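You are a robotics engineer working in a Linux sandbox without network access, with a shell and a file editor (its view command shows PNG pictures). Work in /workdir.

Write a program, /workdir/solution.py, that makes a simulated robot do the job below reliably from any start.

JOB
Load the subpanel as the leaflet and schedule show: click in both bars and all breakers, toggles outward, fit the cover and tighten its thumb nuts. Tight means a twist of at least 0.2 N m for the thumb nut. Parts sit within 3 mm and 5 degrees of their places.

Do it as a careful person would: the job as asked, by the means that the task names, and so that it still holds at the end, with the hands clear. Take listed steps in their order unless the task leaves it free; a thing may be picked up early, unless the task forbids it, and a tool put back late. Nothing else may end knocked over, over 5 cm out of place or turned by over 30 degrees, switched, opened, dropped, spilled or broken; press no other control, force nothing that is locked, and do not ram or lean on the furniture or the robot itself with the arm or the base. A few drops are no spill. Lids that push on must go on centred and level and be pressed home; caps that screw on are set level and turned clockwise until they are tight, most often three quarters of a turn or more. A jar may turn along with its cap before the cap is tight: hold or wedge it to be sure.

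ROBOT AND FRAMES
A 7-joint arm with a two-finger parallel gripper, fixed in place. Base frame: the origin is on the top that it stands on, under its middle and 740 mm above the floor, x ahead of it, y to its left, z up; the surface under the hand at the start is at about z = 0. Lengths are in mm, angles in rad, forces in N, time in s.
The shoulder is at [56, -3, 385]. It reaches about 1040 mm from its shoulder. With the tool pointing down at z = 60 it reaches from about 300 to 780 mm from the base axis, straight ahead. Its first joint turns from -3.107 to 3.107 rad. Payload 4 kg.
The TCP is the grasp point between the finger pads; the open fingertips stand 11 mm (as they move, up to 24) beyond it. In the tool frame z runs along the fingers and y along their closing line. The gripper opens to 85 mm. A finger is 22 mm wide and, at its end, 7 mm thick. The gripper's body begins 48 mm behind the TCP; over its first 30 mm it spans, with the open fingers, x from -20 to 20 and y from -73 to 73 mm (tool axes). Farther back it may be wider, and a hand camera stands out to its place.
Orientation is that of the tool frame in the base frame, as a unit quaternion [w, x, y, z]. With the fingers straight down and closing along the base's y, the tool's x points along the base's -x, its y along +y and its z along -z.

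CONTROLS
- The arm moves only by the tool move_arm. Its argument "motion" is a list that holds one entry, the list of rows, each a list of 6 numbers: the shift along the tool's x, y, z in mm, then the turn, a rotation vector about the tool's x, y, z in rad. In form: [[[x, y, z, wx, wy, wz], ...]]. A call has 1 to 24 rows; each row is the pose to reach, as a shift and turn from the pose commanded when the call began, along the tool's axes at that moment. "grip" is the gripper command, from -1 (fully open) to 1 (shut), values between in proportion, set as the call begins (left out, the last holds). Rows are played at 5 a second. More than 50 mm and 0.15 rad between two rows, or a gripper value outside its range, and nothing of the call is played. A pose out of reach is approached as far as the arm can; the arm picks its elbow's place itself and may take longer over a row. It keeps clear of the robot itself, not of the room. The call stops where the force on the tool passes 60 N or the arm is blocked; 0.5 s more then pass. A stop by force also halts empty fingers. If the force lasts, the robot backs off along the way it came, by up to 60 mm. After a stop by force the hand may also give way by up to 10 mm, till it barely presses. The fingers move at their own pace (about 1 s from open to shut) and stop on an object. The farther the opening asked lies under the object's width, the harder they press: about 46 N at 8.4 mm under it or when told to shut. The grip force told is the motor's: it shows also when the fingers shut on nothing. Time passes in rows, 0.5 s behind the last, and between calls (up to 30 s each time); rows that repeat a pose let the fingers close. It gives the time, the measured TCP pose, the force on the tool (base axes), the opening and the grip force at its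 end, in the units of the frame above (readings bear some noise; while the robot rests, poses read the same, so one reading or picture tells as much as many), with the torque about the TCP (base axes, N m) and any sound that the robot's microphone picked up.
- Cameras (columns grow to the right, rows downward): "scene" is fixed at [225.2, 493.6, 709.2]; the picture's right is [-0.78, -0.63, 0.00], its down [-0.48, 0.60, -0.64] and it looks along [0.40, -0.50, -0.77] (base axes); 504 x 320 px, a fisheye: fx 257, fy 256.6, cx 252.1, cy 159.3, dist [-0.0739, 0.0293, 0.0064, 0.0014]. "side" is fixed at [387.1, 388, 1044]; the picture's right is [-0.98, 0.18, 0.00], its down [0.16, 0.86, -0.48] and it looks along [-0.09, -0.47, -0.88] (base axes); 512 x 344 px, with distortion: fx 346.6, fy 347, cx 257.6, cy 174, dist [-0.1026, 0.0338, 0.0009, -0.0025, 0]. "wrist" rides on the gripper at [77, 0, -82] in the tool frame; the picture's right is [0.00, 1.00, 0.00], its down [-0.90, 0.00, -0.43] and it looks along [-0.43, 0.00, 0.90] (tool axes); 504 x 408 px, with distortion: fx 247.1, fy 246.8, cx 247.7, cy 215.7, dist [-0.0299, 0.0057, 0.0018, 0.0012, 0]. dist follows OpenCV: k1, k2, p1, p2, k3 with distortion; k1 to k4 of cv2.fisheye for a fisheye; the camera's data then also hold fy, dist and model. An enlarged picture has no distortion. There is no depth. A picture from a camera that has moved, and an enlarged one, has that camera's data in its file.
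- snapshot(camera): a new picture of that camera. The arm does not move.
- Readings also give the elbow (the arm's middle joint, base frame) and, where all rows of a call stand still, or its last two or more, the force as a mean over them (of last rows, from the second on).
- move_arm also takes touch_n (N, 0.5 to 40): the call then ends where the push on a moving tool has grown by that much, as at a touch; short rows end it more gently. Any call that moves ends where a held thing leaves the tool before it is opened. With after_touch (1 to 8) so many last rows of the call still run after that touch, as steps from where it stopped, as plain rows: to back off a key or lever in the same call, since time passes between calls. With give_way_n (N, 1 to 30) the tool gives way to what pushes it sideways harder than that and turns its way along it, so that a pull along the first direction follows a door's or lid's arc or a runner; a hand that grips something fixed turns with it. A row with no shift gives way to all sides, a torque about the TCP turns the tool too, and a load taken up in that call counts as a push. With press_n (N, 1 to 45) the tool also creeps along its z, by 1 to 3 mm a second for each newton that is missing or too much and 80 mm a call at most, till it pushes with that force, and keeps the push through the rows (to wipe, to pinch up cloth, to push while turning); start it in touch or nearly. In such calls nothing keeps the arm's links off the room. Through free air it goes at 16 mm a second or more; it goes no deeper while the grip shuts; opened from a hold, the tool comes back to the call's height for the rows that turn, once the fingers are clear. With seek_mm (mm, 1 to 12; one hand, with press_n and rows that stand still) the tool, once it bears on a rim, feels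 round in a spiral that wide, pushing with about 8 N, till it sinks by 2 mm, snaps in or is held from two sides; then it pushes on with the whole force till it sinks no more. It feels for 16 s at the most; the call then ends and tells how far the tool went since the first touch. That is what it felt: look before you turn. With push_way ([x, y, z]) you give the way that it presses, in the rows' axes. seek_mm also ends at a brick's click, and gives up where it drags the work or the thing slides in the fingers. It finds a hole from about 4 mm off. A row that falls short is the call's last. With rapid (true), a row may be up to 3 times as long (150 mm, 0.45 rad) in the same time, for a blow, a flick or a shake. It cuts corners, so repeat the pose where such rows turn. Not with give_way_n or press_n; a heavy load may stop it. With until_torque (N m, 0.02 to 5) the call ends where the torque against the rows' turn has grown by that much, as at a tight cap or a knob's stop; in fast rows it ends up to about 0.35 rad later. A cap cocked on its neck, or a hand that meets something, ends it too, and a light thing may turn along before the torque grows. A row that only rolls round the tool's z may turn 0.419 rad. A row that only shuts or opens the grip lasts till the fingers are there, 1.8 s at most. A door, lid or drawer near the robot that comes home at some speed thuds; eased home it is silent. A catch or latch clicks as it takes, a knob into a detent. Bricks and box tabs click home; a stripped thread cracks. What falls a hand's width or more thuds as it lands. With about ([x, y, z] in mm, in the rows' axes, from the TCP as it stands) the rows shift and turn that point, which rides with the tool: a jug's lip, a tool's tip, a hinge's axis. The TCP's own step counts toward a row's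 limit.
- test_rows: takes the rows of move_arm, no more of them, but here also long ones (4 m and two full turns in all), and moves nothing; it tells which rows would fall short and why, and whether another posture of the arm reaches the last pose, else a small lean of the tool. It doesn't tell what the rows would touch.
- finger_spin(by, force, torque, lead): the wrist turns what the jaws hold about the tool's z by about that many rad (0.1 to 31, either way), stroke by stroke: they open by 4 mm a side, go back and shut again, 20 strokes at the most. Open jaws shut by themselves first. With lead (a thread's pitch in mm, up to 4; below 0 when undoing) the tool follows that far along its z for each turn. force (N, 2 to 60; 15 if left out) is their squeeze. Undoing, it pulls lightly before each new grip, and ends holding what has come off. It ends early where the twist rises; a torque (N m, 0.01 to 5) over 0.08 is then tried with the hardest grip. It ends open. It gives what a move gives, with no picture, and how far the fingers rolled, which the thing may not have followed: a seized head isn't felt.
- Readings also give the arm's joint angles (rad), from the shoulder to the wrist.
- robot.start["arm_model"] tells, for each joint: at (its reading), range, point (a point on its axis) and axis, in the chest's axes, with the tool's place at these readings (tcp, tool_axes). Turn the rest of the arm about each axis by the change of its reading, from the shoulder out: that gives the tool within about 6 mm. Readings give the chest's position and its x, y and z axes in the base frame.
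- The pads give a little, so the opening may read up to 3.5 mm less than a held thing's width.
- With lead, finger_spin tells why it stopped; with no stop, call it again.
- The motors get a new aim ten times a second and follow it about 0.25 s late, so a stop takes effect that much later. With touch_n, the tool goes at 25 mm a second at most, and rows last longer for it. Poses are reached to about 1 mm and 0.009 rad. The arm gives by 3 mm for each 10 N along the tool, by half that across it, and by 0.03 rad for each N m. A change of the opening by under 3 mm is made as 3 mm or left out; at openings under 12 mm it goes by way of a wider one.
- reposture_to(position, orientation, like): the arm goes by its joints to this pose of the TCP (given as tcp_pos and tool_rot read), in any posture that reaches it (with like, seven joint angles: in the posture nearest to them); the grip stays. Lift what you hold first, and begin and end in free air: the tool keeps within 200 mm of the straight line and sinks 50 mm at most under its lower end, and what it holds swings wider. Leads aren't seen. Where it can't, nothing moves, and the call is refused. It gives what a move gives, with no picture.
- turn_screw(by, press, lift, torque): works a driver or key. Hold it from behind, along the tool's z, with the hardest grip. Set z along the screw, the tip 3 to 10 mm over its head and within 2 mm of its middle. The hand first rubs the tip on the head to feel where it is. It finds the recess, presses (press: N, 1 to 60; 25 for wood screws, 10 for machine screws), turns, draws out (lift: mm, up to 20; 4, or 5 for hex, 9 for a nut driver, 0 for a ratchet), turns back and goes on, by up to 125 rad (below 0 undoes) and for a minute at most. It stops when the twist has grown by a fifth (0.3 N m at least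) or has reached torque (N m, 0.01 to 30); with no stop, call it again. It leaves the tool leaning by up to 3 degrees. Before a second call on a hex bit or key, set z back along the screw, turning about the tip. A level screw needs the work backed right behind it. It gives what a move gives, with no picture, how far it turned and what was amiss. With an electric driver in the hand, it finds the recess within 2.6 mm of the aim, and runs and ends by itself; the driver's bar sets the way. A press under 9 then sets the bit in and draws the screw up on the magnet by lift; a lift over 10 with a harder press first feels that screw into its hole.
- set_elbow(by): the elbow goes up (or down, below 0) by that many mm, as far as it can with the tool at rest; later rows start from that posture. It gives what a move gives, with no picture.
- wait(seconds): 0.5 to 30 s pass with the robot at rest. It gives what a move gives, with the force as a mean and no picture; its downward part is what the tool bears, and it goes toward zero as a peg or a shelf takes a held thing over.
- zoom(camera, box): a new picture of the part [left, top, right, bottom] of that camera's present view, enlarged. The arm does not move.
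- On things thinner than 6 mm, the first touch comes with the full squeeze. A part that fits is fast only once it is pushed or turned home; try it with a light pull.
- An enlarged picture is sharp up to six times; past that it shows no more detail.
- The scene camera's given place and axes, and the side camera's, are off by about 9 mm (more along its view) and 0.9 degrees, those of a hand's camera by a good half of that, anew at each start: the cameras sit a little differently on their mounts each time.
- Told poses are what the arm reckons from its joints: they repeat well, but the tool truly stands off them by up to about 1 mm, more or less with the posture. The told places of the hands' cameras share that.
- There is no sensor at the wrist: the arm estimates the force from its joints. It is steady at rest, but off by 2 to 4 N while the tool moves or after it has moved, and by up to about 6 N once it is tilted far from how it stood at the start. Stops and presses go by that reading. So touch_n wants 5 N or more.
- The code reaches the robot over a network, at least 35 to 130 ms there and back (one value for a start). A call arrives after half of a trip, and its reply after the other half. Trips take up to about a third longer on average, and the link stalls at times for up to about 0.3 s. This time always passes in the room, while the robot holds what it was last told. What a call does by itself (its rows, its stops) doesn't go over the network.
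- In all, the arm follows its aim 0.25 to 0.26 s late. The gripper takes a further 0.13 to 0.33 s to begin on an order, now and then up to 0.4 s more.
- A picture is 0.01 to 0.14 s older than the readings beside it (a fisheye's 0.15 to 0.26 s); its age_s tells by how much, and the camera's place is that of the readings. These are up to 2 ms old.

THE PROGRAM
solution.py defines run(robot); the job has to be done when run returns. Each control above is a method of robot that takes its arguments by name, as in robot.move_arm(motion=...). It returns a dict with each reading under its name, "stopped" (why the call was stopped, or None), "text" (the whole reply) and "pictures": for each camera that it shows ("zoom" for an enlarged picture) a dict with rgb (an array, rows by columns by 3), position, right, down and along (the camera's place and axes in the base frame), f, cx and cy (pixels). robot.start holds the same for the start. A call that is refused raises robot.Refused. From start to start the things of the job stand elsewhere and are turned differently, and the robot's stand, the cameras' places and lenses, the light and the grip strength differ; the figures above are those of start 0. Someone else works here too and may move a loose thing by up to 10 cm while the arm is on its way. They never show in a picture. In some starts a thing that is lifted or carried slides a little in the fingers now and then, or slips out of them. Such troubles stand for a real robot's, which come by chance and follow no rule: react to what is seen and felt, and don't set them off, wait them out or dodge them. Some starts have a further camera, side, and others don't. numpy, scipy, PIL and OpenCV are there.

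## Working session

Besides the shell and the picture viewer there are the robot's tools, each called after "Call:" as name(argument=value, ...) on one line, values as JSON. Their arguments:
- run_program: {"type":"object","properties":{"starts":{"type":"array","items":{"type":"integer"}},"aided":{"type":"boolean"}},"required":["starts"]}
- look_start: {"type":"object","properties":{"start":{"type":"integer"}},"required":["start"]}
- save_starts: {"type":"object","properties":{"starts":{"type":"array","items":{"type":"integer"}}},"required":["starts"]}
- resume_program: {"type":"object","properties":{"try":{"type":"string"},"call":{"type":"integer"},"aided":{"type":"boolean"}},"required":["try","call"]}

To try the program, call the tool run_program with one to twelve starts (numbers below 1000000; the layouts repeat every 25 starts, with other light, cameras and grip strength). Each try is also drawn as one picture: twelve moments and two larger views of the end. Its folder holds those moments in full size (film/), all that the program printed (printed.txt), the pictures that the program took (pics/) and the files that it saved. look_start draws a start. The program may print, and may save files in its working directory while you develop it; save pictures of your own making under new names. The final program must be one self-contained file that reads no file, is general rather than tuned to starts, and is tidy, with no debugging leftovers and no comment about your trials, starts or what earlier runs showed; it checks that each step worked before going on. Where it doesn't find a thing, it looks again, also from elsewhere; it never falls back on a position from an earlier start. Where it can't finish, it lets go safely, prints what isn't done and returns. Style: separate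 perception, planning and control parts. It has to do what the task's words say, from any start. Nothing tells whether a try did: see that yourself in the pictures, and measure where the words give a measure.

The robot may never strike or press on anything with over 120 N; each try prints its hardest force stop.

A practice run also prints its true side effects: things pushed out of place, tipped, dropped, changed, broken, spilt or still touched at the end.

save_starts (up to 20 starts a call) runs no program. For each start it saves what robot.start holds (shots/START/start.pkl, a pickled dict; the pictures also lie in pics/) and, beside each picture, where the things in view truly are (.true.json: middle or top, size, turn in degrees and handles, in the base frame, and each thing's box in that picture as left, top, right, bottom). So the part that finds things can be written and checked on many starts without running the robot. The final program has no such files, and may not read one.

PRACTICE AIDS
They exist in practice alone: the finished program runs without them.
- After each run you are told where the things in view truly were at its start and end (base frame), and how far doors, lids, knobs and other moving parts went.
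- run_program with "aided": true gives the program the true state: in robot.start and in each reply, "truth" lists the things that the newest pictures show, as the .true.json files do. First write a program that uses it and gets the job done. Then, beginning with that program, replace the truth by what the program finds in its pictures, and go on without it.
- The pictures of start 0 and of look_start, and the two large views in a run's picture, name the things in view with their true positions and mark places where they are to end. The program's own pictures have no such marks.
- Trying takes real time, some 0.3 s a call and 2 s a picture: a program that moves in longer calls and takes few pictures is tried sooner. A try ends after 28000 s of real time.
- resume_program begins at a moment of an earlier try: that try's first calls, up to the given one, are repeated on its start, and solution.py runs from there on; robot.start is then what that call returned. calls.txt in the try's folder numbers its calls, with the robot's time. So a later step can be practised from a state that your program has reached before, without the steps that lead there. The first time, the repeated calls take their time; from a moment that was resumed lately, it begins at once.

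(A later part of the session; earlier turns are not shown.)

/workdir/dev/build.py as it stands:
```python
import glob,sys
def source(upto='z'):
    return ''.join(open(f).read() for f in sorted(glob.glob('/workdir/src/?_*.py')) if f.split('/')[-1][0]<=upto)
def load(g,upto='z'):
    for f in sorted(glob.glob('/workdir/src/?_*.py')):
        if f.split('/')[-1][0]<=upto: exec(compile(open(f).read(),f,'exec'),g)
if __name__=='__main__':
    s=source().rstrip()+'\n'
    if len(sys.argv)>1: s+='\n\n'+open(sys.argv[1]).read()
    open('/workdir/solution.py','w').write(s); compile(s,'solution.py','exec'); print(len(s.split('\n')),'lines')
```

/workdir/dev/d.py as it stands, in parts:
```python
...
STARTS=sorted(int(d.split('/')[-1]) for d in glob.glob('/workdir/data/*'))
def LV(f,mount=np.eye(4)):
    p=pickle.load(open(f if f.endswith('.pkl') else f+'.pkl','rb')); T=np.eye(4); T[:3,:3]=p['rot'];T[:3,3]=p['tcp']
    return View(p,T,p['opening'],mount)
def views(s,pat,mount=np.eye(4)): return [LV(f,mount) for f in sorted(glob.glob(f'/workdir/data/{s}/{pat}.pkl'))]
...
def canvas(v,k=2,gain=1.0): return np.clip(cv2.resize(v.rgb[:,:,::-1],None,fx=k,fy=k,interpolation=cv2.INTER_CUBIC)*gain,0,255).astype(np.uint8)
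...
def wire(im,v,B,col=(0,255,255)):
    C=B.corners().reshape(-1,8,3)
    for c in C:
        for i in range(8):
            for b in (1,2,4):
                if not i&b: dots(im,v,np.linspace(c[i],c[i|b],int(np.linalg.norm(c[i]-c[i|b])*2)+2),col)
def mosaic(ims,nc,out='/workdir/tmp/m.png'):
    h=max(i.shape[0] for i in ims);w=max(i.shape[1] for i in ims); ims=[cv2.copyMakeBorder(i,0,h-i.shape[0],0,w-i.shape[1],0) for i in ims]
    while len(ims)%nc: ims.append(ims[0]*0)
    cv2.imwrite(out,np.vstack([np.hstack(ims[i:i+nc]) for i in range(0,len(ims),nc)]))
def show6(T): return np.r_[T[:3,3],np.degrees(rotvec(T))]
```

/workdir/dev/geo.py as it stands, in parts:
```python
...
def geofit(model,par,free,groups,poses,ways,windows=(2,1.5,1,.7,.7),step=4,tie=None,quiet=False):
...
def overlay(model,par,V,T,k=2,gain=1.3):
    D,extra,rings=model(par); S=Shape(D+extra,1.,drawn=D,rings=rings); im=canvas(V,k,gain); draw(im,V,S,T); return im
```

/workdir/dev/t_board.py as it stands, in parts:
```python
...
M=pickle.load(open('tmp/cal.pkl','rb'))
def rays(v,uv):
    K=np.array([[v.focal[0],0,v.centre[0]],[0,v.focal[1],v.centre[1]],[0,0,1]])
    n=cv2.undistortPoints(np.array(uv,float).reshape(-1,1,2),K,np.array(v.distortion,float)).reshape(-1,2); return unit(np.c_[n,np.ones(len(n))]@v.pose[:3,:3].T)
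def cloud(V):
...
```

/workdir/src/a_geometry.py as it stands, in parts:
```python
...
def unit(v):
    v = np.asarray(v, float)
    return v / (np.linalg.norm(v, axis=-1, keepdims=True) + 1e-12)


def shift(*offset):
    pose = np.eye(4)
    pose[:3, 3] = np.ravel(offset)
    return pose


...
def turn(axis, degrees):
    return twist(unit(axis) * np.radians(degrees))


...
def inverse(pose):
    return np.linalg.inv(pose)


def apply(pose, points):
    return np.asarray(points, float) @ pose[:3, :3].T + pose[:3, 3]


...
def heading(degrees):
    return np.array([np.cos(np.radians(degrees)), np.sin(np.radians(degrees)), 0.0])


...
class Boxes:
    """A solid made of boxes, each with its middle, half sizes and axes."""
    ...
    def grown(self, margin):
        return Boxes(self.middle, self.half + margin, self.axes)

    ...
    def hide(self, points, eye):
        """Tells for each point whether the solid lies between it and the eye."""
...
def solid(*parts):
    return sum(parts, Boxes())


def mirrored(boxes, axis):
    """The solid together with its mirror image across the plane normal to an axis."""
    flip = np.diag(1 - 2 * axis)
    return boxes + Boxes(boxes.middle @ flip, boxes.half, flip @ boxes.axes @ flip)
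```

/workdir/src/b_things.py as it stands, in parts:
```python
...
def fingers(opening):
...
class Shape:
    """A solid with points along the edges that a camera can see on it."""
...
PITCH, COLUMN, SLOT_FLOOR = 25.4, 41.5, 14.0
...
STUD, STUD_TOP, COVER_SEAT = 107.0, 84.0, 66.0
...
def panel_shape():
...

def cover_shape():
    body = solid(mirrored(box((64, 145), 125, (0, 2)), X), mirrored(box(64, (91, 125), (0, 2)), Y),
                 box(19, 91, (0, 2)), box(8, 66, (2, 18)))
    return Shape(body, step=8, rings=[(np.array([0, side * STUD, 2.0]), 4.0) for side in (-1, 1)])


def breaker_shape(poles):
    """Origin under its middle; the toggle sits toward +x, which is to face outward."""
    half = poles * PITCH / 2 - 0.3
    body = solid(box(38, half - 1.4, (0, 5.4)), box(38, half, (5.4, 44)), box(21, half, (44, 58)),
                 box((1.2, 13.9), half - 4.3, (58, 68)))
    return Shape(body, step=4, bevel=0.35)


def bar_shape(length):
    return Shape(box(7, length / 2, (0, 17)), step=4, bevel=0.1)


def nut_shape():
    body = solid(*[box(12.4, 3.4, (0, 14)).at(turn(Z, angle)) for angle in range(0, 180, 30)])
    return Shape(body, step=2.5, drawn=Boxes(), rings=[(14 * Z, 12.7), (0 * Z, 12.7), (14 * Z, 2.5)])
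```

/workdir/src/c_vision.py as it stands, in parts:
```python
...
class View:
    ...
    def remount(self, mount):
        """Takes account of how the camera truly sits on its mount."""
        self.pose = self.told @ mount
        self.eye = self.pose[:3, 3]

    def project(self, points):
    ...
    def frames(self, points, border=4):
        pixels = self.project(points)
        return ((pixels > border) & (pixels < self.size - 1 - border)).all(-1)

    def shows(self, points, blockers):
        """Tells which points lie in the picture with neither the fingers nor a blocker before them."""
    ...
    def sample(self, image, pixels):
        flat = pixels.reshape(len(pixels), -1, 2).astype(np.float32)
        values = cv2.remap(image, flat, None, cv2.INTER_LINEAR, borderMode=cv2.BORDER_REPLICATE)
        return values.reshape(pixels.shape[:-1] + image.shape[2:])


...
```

View /workdir/tmp/m.png

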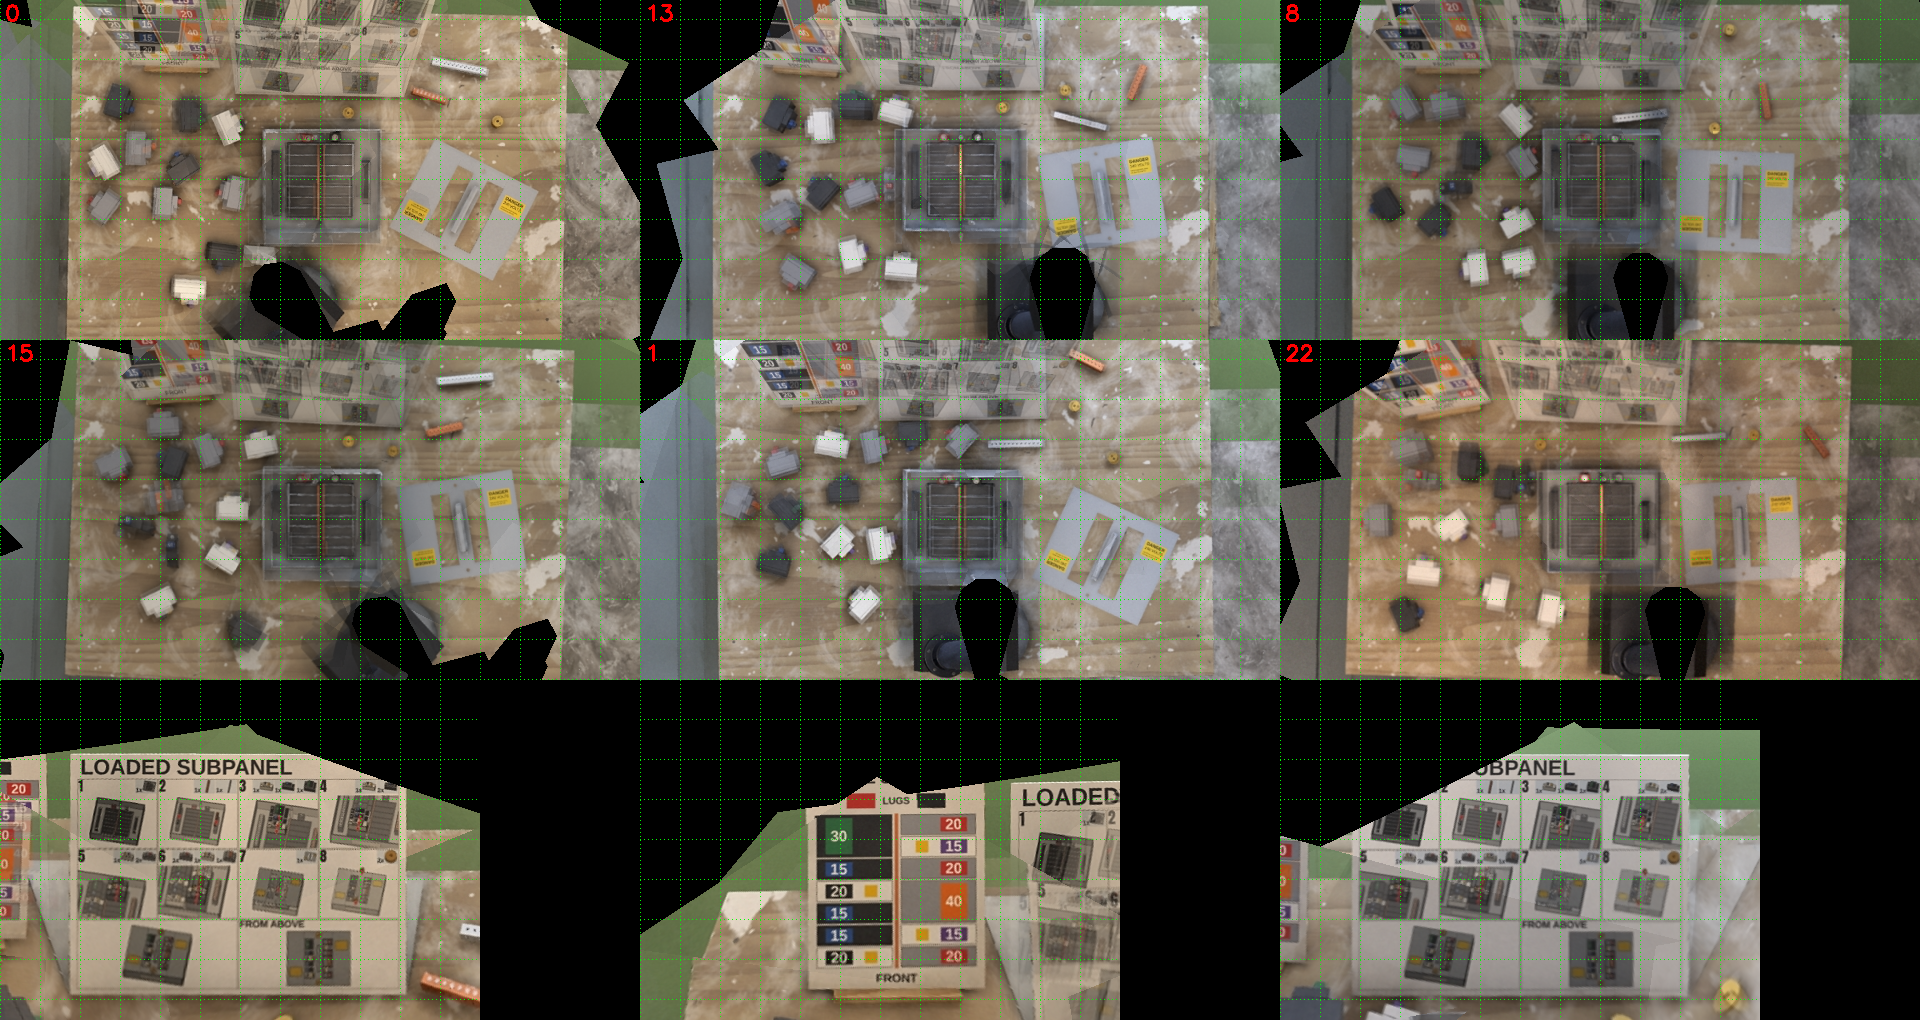

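```bash
cd /workdir; cat > dev/t_b3.py <<'E'
from t_board import *
m,T=M[8]
def tri(*obs):
    A=np.zeros((3,3));b=np.zeros(3)
    for v,uv in obs: d=rays(v,[uv])[0]; N=np.eye(3)-np.outer(d,d);A+=N;b+=N@v.eye
    return np.linalg.solve(A,b)
STAND=solid(box((-130,130),(-115,185),(75,100)),box(20,20,(100,700)).at(shift(-70,120,0)),box(48,48,(100,440)).at(shift(60,0,0)))
ims=[]
for f,s in(('runs/006_start8/v0',8),('runs/006_start8/v7',8),('data/0/p0',0),('data/0/r6',0),('data/13/p1',13),('runs/007_start8/c0',8)):
    v=LV(f,M[s][0]); im=canvas(v,1.25,1.7); wire(im,v,STAND); ims.append(im)
mosaic(ims,3)
V=[LV(f,m) for f in glob.glob('runs/006_start8/v?.pkl')]+views(8,'[rp]?',m); P=cloud(V); print(P[(P[:,2]>50)&(P[:,0]<160)&(abs(P[:,1])<250)].round()[:30].tolist())
for s in(0,11,15):
    m,T=M[s]; P=apply(inverse(T),cloud(views(s,'r?',m))); P=P[(P[:,0]<-630)&(P[:,2]>-600)]; print(s,P.round()[:8].tolist())
E
python dev/t_b3.py
```

```text
[[105.0, -1.0, 103.0], [112.0, 66.0, 105.0], [101.0, -19.0, 101.0], [120.0, 136.0, 101.0], [96.0, 37.0, 100.0], [126.0, 52.0, 102.0], [107.0, -4.0, 100.0], [100.0, 25.0, 104.0], [142.0, 204.0, 113.0], [121.0, 135.0, 104.0], [111.0, 65.0, 103.0], [87.0, 34.0, 100.0], [100.0, 10.0, 98.0], [125.0, 72.0, 108.0], [104.0, 62.0, 94.0], [106.0, 63.0, 97.0], [125.0, 60.0, 110.0], [109.0, 62.0, 101.0], [112.0, -130.0, 62.0]]
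0 [[-631.0, 128.0, -2.0], [-630.0, -422.0, 0.0]]
11 []
15 [[-723.0, -294.0, -57.0], [-821.0, -269.0, -125.0], [-818.0, -255.0, -123.0], [-838.0, -92.0, -153.0]]
```

View /workdir/tmp/m.png

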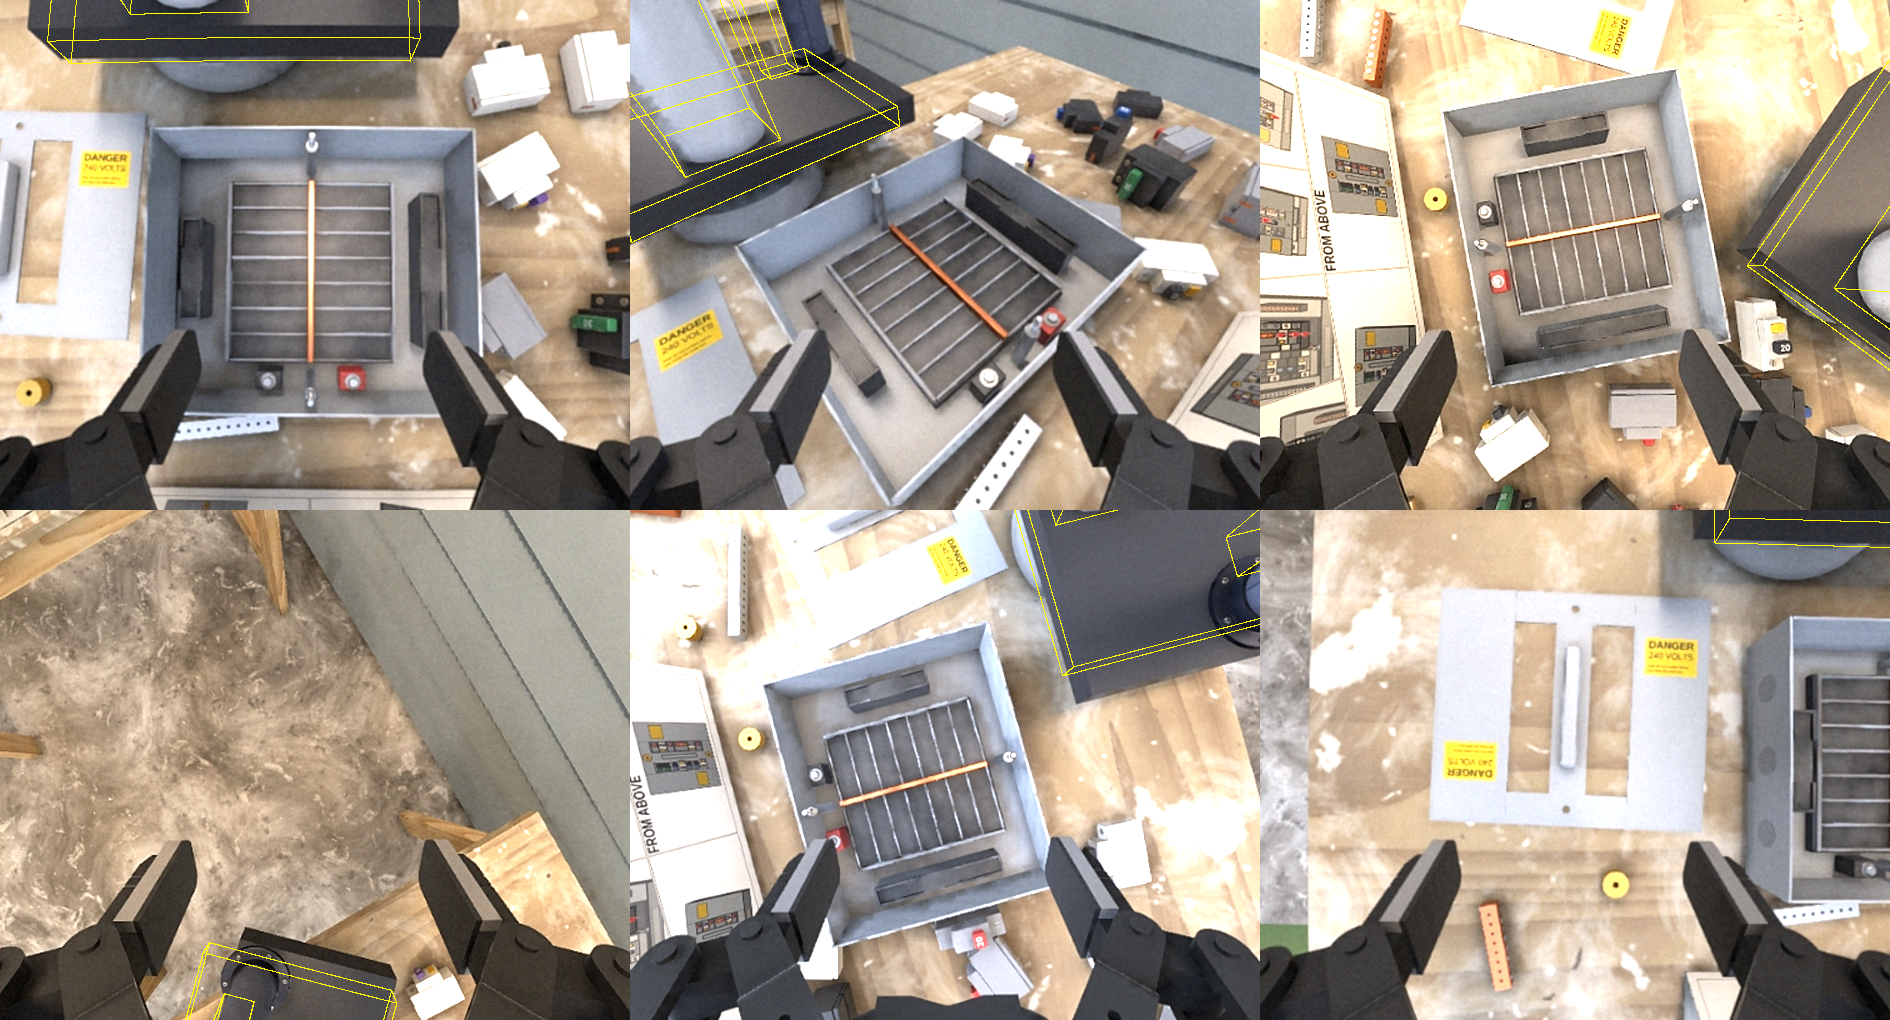

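```bash
cd /workdir; cat > dev/t_b4.py <<'E'
from geo import *
M=pickle.load(open('tmp/cal.pkl','rb'))
def model(p):
    globals().update(p); return box((x0,x1),(y0,y1),(z0,z1)),Boxes(),[(np.array([bx,0,bz]),br),(np.array([px,py,z1+6]),pr)]
par=dict(x0=-92,x1=130,y0=-128,y1=210,z0=70,z1=102,bx=0,bz=20,br=135,px=-55,py=160,pr=36)
V=[LV(f,M[8][0]) for f in glob.glob('runs/006_start8/v?.pkl')+['runs/007_start8/c0']]
for s in(0,13,11,15,22,1): V+=views(s,'p?',M[s][0])+views(s,'r[056]',M[s][0])
par,_=geofit(model,par,list(par),[V],[np.eye(4)],FLAT*1e-4,windows=(10,10,8,6,4,3,2),step=5)
ims=[overlay(model,par,LV(f,M[s][0]),np.eye(4),1.25,1.7) for f,s in(('runs/006_start8/v0',8),('runs/006_start8/v7',8),('data/0/p0',0),('data/0/r6',0),('data/13/p1',13),('runs/007_start8/c0',8))]
mosaic(ims,3)
E
python dev/t_b4.py
```

```text
score 0.522 rms 0.553 {'x0': -89.24, 'x1': 121.03, 'y0': -129.72, 'y1': 215.89, 'z0': 67.26, 'z1': 100.91, 'bx': -2.84, 'bz': 21.5, 'br': 130.9, 'px': -54.66, 'py': 161.46, 'pr': 37.02}
```

View /workdir/tmp/m.png

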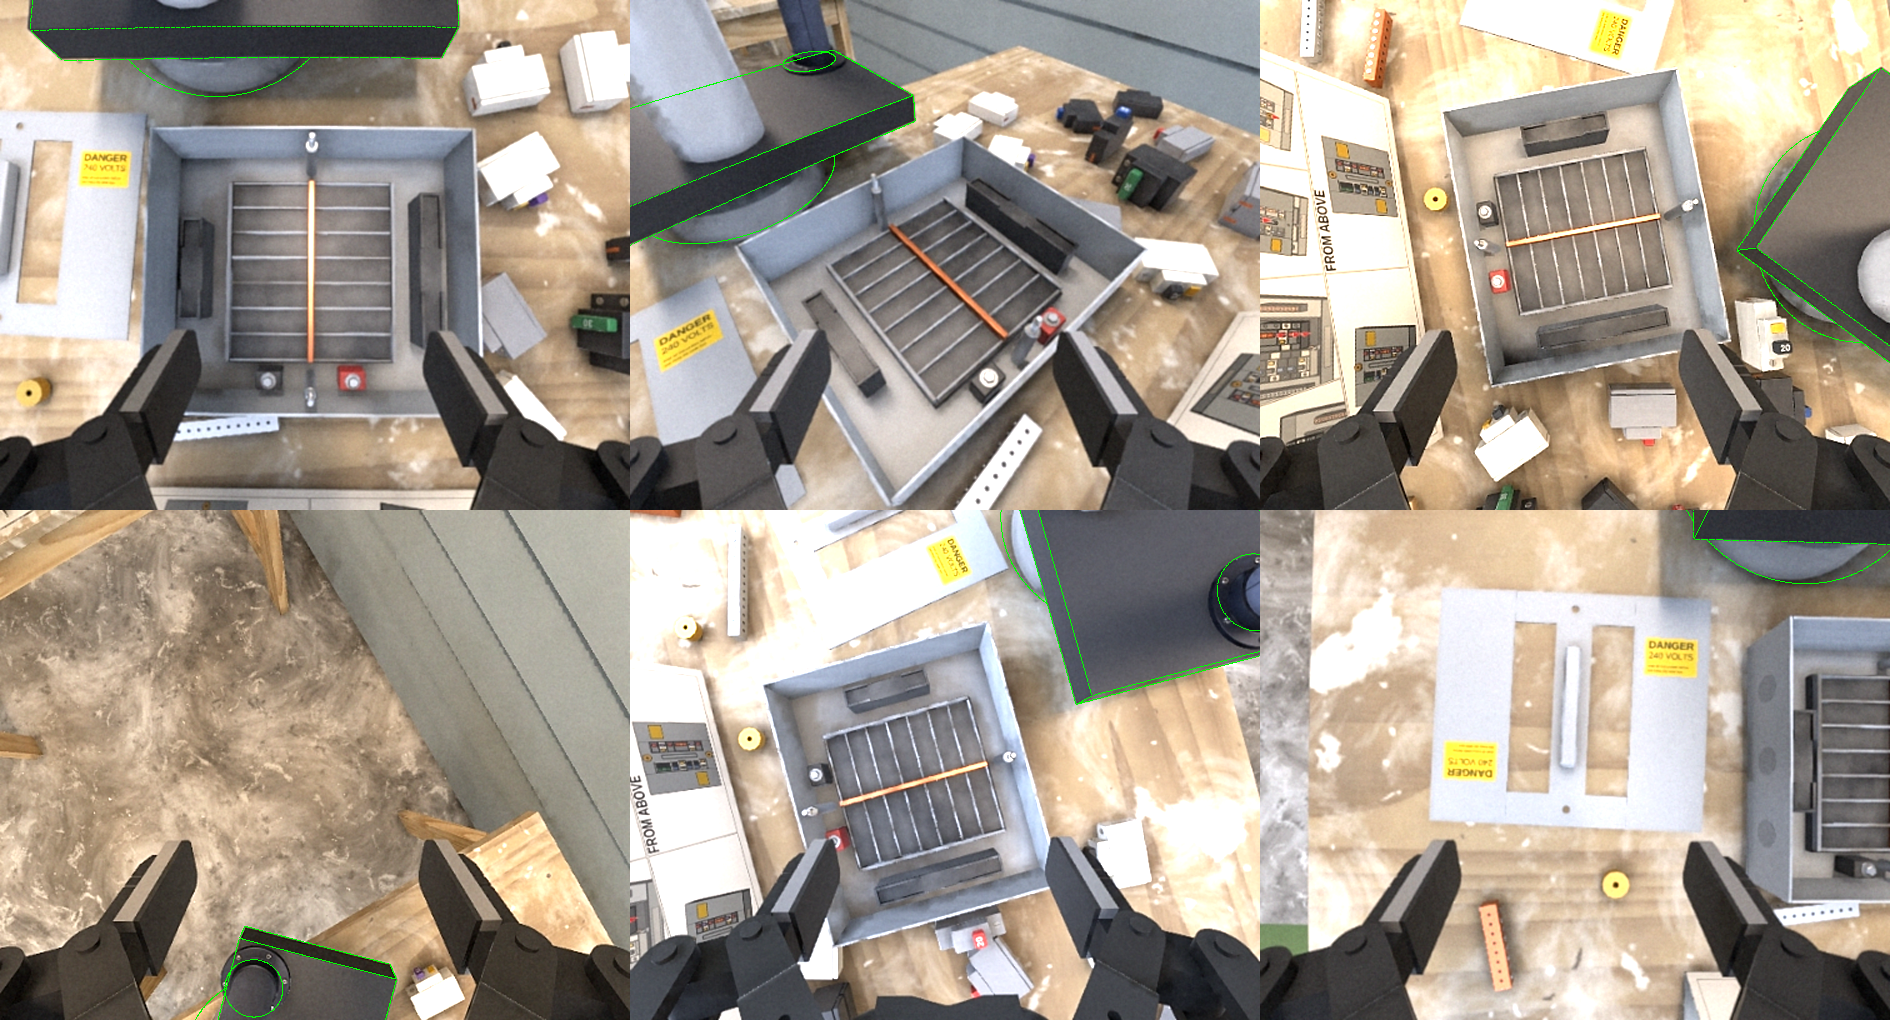

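```bash
cd /workdir; python - <<'E'
s=open('src/b_things.py').read()
a=s.index("def cover_shape")
s=s[:a]+'''def cover_shape():
    plate = solid(mirrored(box((64.1, 145), 125, (0, 2)), X), mirrored(box(64.1, (91, 125), (0, 2)), Y),
                  box(19.1, 91, (0, 2)))
    holes = [(np.array([0, side * STUD, 2.0]), 3.9) for side in (-1, 1)]
    return Shape(plate + box(8, 66, (2, 18)), step=8, rings=holes, drawn=plate)


def breaker_shape(poles):
    """Origin under its middle; the toggle sits toward +x, which is to face outward."""
    half = poles * PITCH / 2 - 0.3
    body = solid(box(38, half - 1.4, (0, 5.4)), box(38, half, (5.4, 44)), box(21, half, (44, 58)),
                 box((1.2, 13.9), half - 4.3, (58, 68)))
    return Shape(body, step=4, bevel=0.35)


def bar_shape(length):
    """Origin under its middle, long along y, the screws on top."""
    body = box(7, length / 2, (0, 17))
    return Shape(body + box(3, length / 2 - 7, (17, 18)), step=4, bevel=0.15, drawn=body)


def nut_shape():
    body = solid(*[box(12.4, 3.4, (0, 14)).at(turn(Z, angle)) for angle in range(0, 180, 30)])
    return Shape(body, step=2.5, drawn=Boxes(), rings=[(14 * Z, 12.7), (0 * Z, 12.7), (14 * Z, 2.5)])


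def board_shape(width, start, length, lean, foot):
    """A sheet that leans back from its foot, which is the origin."""
    sheet = box(width / 2, (start, start + length), (-3, 0)).at(turn(X, 90 - lean))
    return Shape(sheet + foot, step=10, drawn=sheet)


PANEL, COVER, NUT = panel_shape(), cover_shape(), nut_shape()
SINGLE, DOUBLE, LONG_BAR, SHORT_BAR = breaker_shape(1), breaker_shape(2), bar_shape(140), bar_shape(90)
LEAFLET = board_shape(420, 8, 300, 30, box(210, (5, 190), (0, 8)))
SCHEDULE_BOARD = board_shape(220, 15, 300, 25, box(80, (-8, 70), (0, 20)))
STAND = solid(box((-90, 121), (-130, 216), (67, 101)), box(30, 30, (101, 1200)).at(shift(-55, 161, 0)),
              *[box(127, 34, (0, 67)).at(turn(Z, angle)) for angle in range(0, 180, 30)],
              box(50, 50, (101, 440)).at(shift(60, 0, 0)))


def resting(shape, tip):
    """The pose in which the shape, tipped over like this, lies on the table above the origin."""
    corners = apply(tip, shape.body.corners())
    middle = (corners.min(0) + corners.max(0)) / 2
    return shift(-middle[0], -middle[1], -corners[:, 2].min()) @ tip


'''
open('src/b_things.py','w').write(s)
E
cat > src/d_search.py <<'E'
# ======================================================================================
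# Perception: searching the table for things
# ======================================================================================

class PlanMap:
    """The edges that several pictures agree on, as seen from straight above, level by level."""
    WAYS = 12

    def __init__(self, views, low, high, cell):
        self.views, self.low, self.cell = views, np.array(low[:2], float), cell
        self.size = ((np.array(high[:2]) - self.low) / cell).astype(int) // 4 * 4
        self.levels = {}

    def layer(self, view, height):
        """Edge directions (as doubled angles) and weights from one picture, laid flat at this height."""
        columns, rows = ((np.arange(n // 4) * 4 + 1.5) * self.cell + start for n, start in zip(self.size, self.low))
        points = np.stack(np.meshgrid(columns, rows, height), -1)[:, :, 0]
        steepness = unit(view.eye - points)[..., 2]
        usable = view.frames(points, 6) & (steepness > 0.55)
        if not usable.any():
            return 0.0, 0.0
        usable[usable] = ~view.fingers.grown(3).hide(points[usable], view.eye)
        weight = cv2.erode((usable * steepness ** 4).astype(np.float32), np.ones((2, 2)))
        pixels, weight = (cv2.resize(a.astype(np.float32), self.size) for a in (view.project(points), weight))
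        per_cell = self.cell * view.focal[0] / (view.eye[2] - height)
        flat = view.sample(cv2.GaussianBlur(view.tone, (0, 0), 0.5 * per_cell), pixels)
        dx, dy = cv2.Sobel(flat, -1, 1, 0, scale=1 / 8), cv2.Sobel(flat, -1, 0, 1, scale=1 / 8)
        xx, yy, xy = (cv2.transform(a * b, np.ones((1, 3))) for a, b in ((dx, dx), (dy, dy), (dx, dy)))
        return np.stack([xx - yy, 2 * xy]) * weight / (xx + yy + 0.45 ** 2), weight

    def level(self, height):
        """For each of the ways an edge may face, how strongly one faces that way in each cell."""
        if height not in self.levels:
            total, weight = np.zeros((2, *self.size[::-1]), np.float32), np.float32(0.1)
            for view in self.views:
                directions, share = self.layer(view, height)
                total, weight = total + directions, weight + share
            cos, sin = total * 100 / weight
            doubled = 2 * np.pi * np.arange(self.WAYS) / self.WAYS
            self.levels[height] = [np.maximum(cos * float(np.cos(a)) + sin * float(np.sin(a)), -20).astype(np.int16)
                                   for a in doubled]
        return self.levels[height]

    def match(self, shape, rest, count):
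        """The most likely poses of a shape that rests like this, by its level upper edges."""
        points, tangents = apply(rest, shape.points), shape.tangents @ rest[:3, :3].T
        use = (abs(tangents[:, 2]) < 0.1) & (points[:, 2] > 1)
        for side in range(0, 360, 90):
            eye = apply(inverse(rest), 5000 * Z + 100 * heading(side))
            use &= ~shape.body.grown(-0.15).hide(shape.sharp + 0.5 * rest[2, :3], eye)
        use = np.flatnonzero(use)[::use.sum() // 70 + 1]
        points, facing = points[use], np.arctan2(tangents[use, 0], -tangents[use, 1])
        levels = [self.level(int(round(z / 8) * 8)) for z in points[:, 2]]
        radius = np.linalg.norm(points[:, :2], axis=1).max()
        pad = int(radius / self.cell) + 2
        padded = {id(level): [np.pad(image, pad) for image in level] for level in {id(l): l for l in levels}.values()}
        width, depth = self.size
        best, best_yaw = np.zeros((depth, width), np.int16), np.zeros((depth, width), np.float32)
        for yaw in np.linspace(0, 360, int(2 * np.pi * radius / (1.5 * self.cell)), endpoint=False):
            cells = np.rint(apply(turn(Z, yaw), points)[:, :2] / self.cell).astype(int) + pad
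            ways = np.rint((facing + np.radians(yaw)) / np.pi * self.WAYS).astype(int) % self.WAYS
            votes = np.zeros_like(best)
            for level, way, (u, v) in zip(levels, ways, cells):
                votes += padded[id(level)][way][v:v + depth, u:u + width]
            best_yaw[votes > best] = yaw
            np.maximum(best, votes, out=best)
        found = []
        for _ in range(count):
            v, u = np.unravel_index(best.argmax(), best.shape)
            if best[v, u] < 12 * len(points):
                break
            pose = shift(*(self.low + self.cell * np.array([u, v])), 0) @ turn(Z, best_yaw[v, u]) @ rest
            found.append(Fit(pose, best[v, u] / 100 / len(points)))
            cv2.circle(best, (int(u), int(v)), int(max(0.3 * radius, 12) / self.cell), 0, -1)
        return found


def best_views(views, shape, pose, blockers, count=3):
    """The pictures that show most of a thing, and most sharply."""
    probes = apply(pose, shape.points[::len(shape.points) // 24 + 1]) + 0.5 * Z
    middle = probes.mean(0)
    worth = np.array([view.shows(probes, blockers).mean() ** 2 * view.focal[0] / np.linalg.norm(view.eye - middle)
                      for view in views])
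    return [views[i] for i in np.argsort(-worth)[:count] if worth[i] > 0.15 * worth.max()]


E
cat > dev/t_big.py <<'E'
from d import *
M=pickle.load(open('tmp/cal.pkl','rb')); I=np.eye(4); B={}
for s in STARTS:
    m,T=M[s]; V=views(s,'r?'); t0=time.time()
    pm=PlanMap(V,(-450,-850),(950,950),6.); c=pm.match(PANEL,I,3); t1=time.time()-t0
    out=f"{s} {t1:.1f}s panel {[round(f.score,2) for f in c]} {show6(inverse(T)@c[0].pose)[[0,1,5]].round()}"
    for v in V: v.remount(m)
    t0=time.time(); pm=PlanMap(V,(-450,-850),(950,950),5.); B[s]={}
    for n,S,r in(('cover',COVER,10),('leaf',LEAFLET,30),('sched',SCHEDULE_BOARD,30)):
        c=pm.match(S,I,5); F=[fit(S,f.pose,best_views(V,S,f.pose,Boxes()),FLAT,r) for f in c]; i=int(np.argmax([f.score for f in F])); B[s][n]=F[i].pose
        out+=f" | {n} #{i} {c[i].score:.2f} {[round(float(f.score),2) for f in F]} {show6(inverse(T)@F[i].pose)[[0,1,5]].round()}"
    print(out.replace('np.float64',''),round(time.time()-t0,1))
pickle.dump(B,open('tmp/big.pkl','wb'))
E
python dev/t_big.py
```

```text
0 0.3s panel [(0.34), (0.32), (0.3)] [-3.  1.  3.] | cover #0 0.62 [0.78, 0.49, 0.44, 0.38, 0.31] [359. -75. 153.] | leaf #0 0.54 [0.8, 0.5, 0.19, 0.54, 0.22] [ -3. 205.  -1.] | sched #4 0.62 [0.21, 0.16, 0.19, 0.13, 0.3] [-446. -198.   89.] 1.1
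1 0.3s panel [(0.33), (0.33), (0.31)] [-3.  4.  1.] | cover #0 0.60 [0.77, 0.45, 0.35, 0.4, 0.33] [363. -92. -25.] | leaf #0 0.72 [0.74, 0.42, 0.55, 0.17, 0.16] [  7. 244.   1.] | sched #4 0.67 [0.31, 0.29, 0.21, 0.2, 0.33] [  20.  519. -179.] 1.1
2 0.3s panel [(0.38), (0.31), (0.3)] [2. 2. 1.] | cover #0 0.57 [0.56, 0.33, 0.31, 0.34, 0.34] [ 345.  -53. -180.] | leaf #0 0.57 [0.51, 0.29, 0.16, 0.31, 0.34] [-37. 211.  -2.] | sched #0 0.68 [0.22, 0.13, 0.2, 0.17, 0.12] [ 72. 212.   2.] 1.1
3 0.3s panel [(0.36), (0.33), (0.32)] [-4. 56.  2.] | cover #0 0.60 [0.67, 0.41, 0.41, 0.3, 0.36] [310. -27.   2.] | leaf #0 0.68 [0.72, 0.52, 0.4, 0.36, 0.32] [-13. 236.   1.] | sched #0 0.74 [0.38, 0.33, 0.17, 0.25, 0.31] [ -5. 242.   2.] 1.1
4 0.4s panel [(0.41), (0.31), (0.31)] [-6.  3.  1.] | cover #0 0.58 [0.68, 0.39, 0.39, 0.45, 0.29] [ 351.  -18. -179.] | leaf #0 0.50 [0.59, 0.21, 0.18, 0.2, 0.2] [ -1. 218.  -0.] | sched #2 0.63 [0.27, 0.18, 0.28, 0.26, 0.18] [109. 221.   3.] 1.1
5 0.3s panel [(0.36), (0.3), (0.3)] [-3.  1.  1.] | cover #0 0.63 [0.75, 0.42, 0.41, 0.38, 0.43] [ 343. -103. -179.] | leaf #1 0.72 [0.35, 0.77, 0.43, 0.46, 0.19] [ -0. 219.  -0.] | sched #0 0.76 [0.37, 0.32, 0.3, 0.16, 0.1] [103. 220.   4.] 1.1
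6 0.4s panel [(0.38), (0.32), (0.32)] [-7.  9.  1.] | cover #0 0.58 [0.75, 0.37, 0.39, 0.38, 0.41] [325. -34.  -3.] | leaf #0 0.65 [0.5, 0.29, 0.38, 0.23, 0.33] [ -4. 243.   1.] | sched #1 0.72 [0.29, 0.33, 0.19, 0.23, 0.23] [  91.  520. -180.] 1.1
7 0.3s panel [(0.39), (0.34), (0.32)] [ 6. 39.  0.] | cover #0 0.66 [0.73, 0.42, 0.31, 0.36, 0.4] [350. -51. 179.] | leaf #0 0.65 [0.79, 0.4, 0.18, 0.24, 0.16] [ -9. 219.  -0.] | sched #2 0.70 [0.28, 0.15, 0.29, 0.17, 0.19] [ 91. 496. 179.] 1.1
8 0.3s panel [(0.36), (0.32), (0.31)] [-4.  7.  1.] | cover #0 0.64 [0.71, 0.39, 0.34, 0.36, 0.36] [335. -55. 178.] | leaf #2 0.70 [0.41, 0.38, 0.76, 0.34, 0.41] [ -0. 219.   0.] | sched #0 0.75 [0.35, 0.31, 0.27, 0.14, 0.15] [104. 222.   5.] 1.1
11 0.4s panel [(0.36), (0.35), (0.35)] [-96.  47. -88.] | cover #0 0.64 [0.59, 0.36, 0.32, 0.34, 0.31] [355. -89. -11.] | leaf #0 0.52 [0.8, 0.52, 0.19, 0.55, 0.27] [ 14. 188.   1.] | sched #4 0.62 [0.17, 0.17, 0.17, 0.13, 0.26] [-621. -135.  -92.] 1.1
13 0.3s panel [(0.37), (0.31), (0.29)] [-3.  8.  1.] | cover #0 0.55 [0.75, 0.4, 0.41, 0.39, 0.28] [ 356.  -41. -170.] | leaf #0 0.51 [0.77, 0.22, 0.4, 0.21, 0.17] [  0. 218.   0.] | sched #2 0.65 [0.25, 0.21, 0.33, 0.2, 0.3] [113. 221.   2.] 1.1
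15 0.3s panel [(0.38), (0.34), (0.32)] [  0.  -3. 177.] | cover #0 0.57 [0.76, 0.35, 0.38, 0.35, 0.33] [353. -20.   9.] | leaf #1 0.49 [0.24, 0.33, 0.28, 0.16, 0.18] [285. 435. 179.] | sched #1 0.61 [0.19, 0.21, 0.16, 0.12, 0.16] [-332. -287.  178.] 1.0
18 0.3s panel [(0.41), (0.32), (0.31)] [-4.  9.  1.] | cover #0 0.63 [0.63, 0.35, 0.39, 0.34, 0.41] [330. -26. 170.] | leaf #1 0.47 [0.21, 0.68, 0.44, 0.17, 0.22] [ -0. 218.   0.] | sched #0 0.68 [0.24, 0.2, 0.23, 0.17, 0.21] [-211. -524.    0.] 1.0
20 0.3s panel [(0.35), (0.31), (0.29)] [ 2. 23.  2.] | cover #0 0.59 [0.54, 0.36, 0.35, 0.36, 0.36] [ 346.   -9. -166.] | leaf #0 0.61 [0.52, 0.33, 0.17, 0.37, 0.23] [ -1. 238.  -2.] | sched #1 0.64 [0.28, 0.37, 0.31, 0.15, 0.21] [  9. 243.  -1.] 1.1
22 0.3s panel [(0.36), (0.32), (0.32)] [ 2. -4.  2.] | cover #0 0.64 [0.74, 0.47, 0.41, 0.38, 0.34] [352. -29.   4.] | leaf #0 0.58 [0.74, 0.42, 0.2, 0.16, 0.33] [  3. 236.  -2.] | sched #1 0.71 [0.14, 0.39, 0.12, 0.21, 0.24] [103. 240.  -2.] 1.1
```

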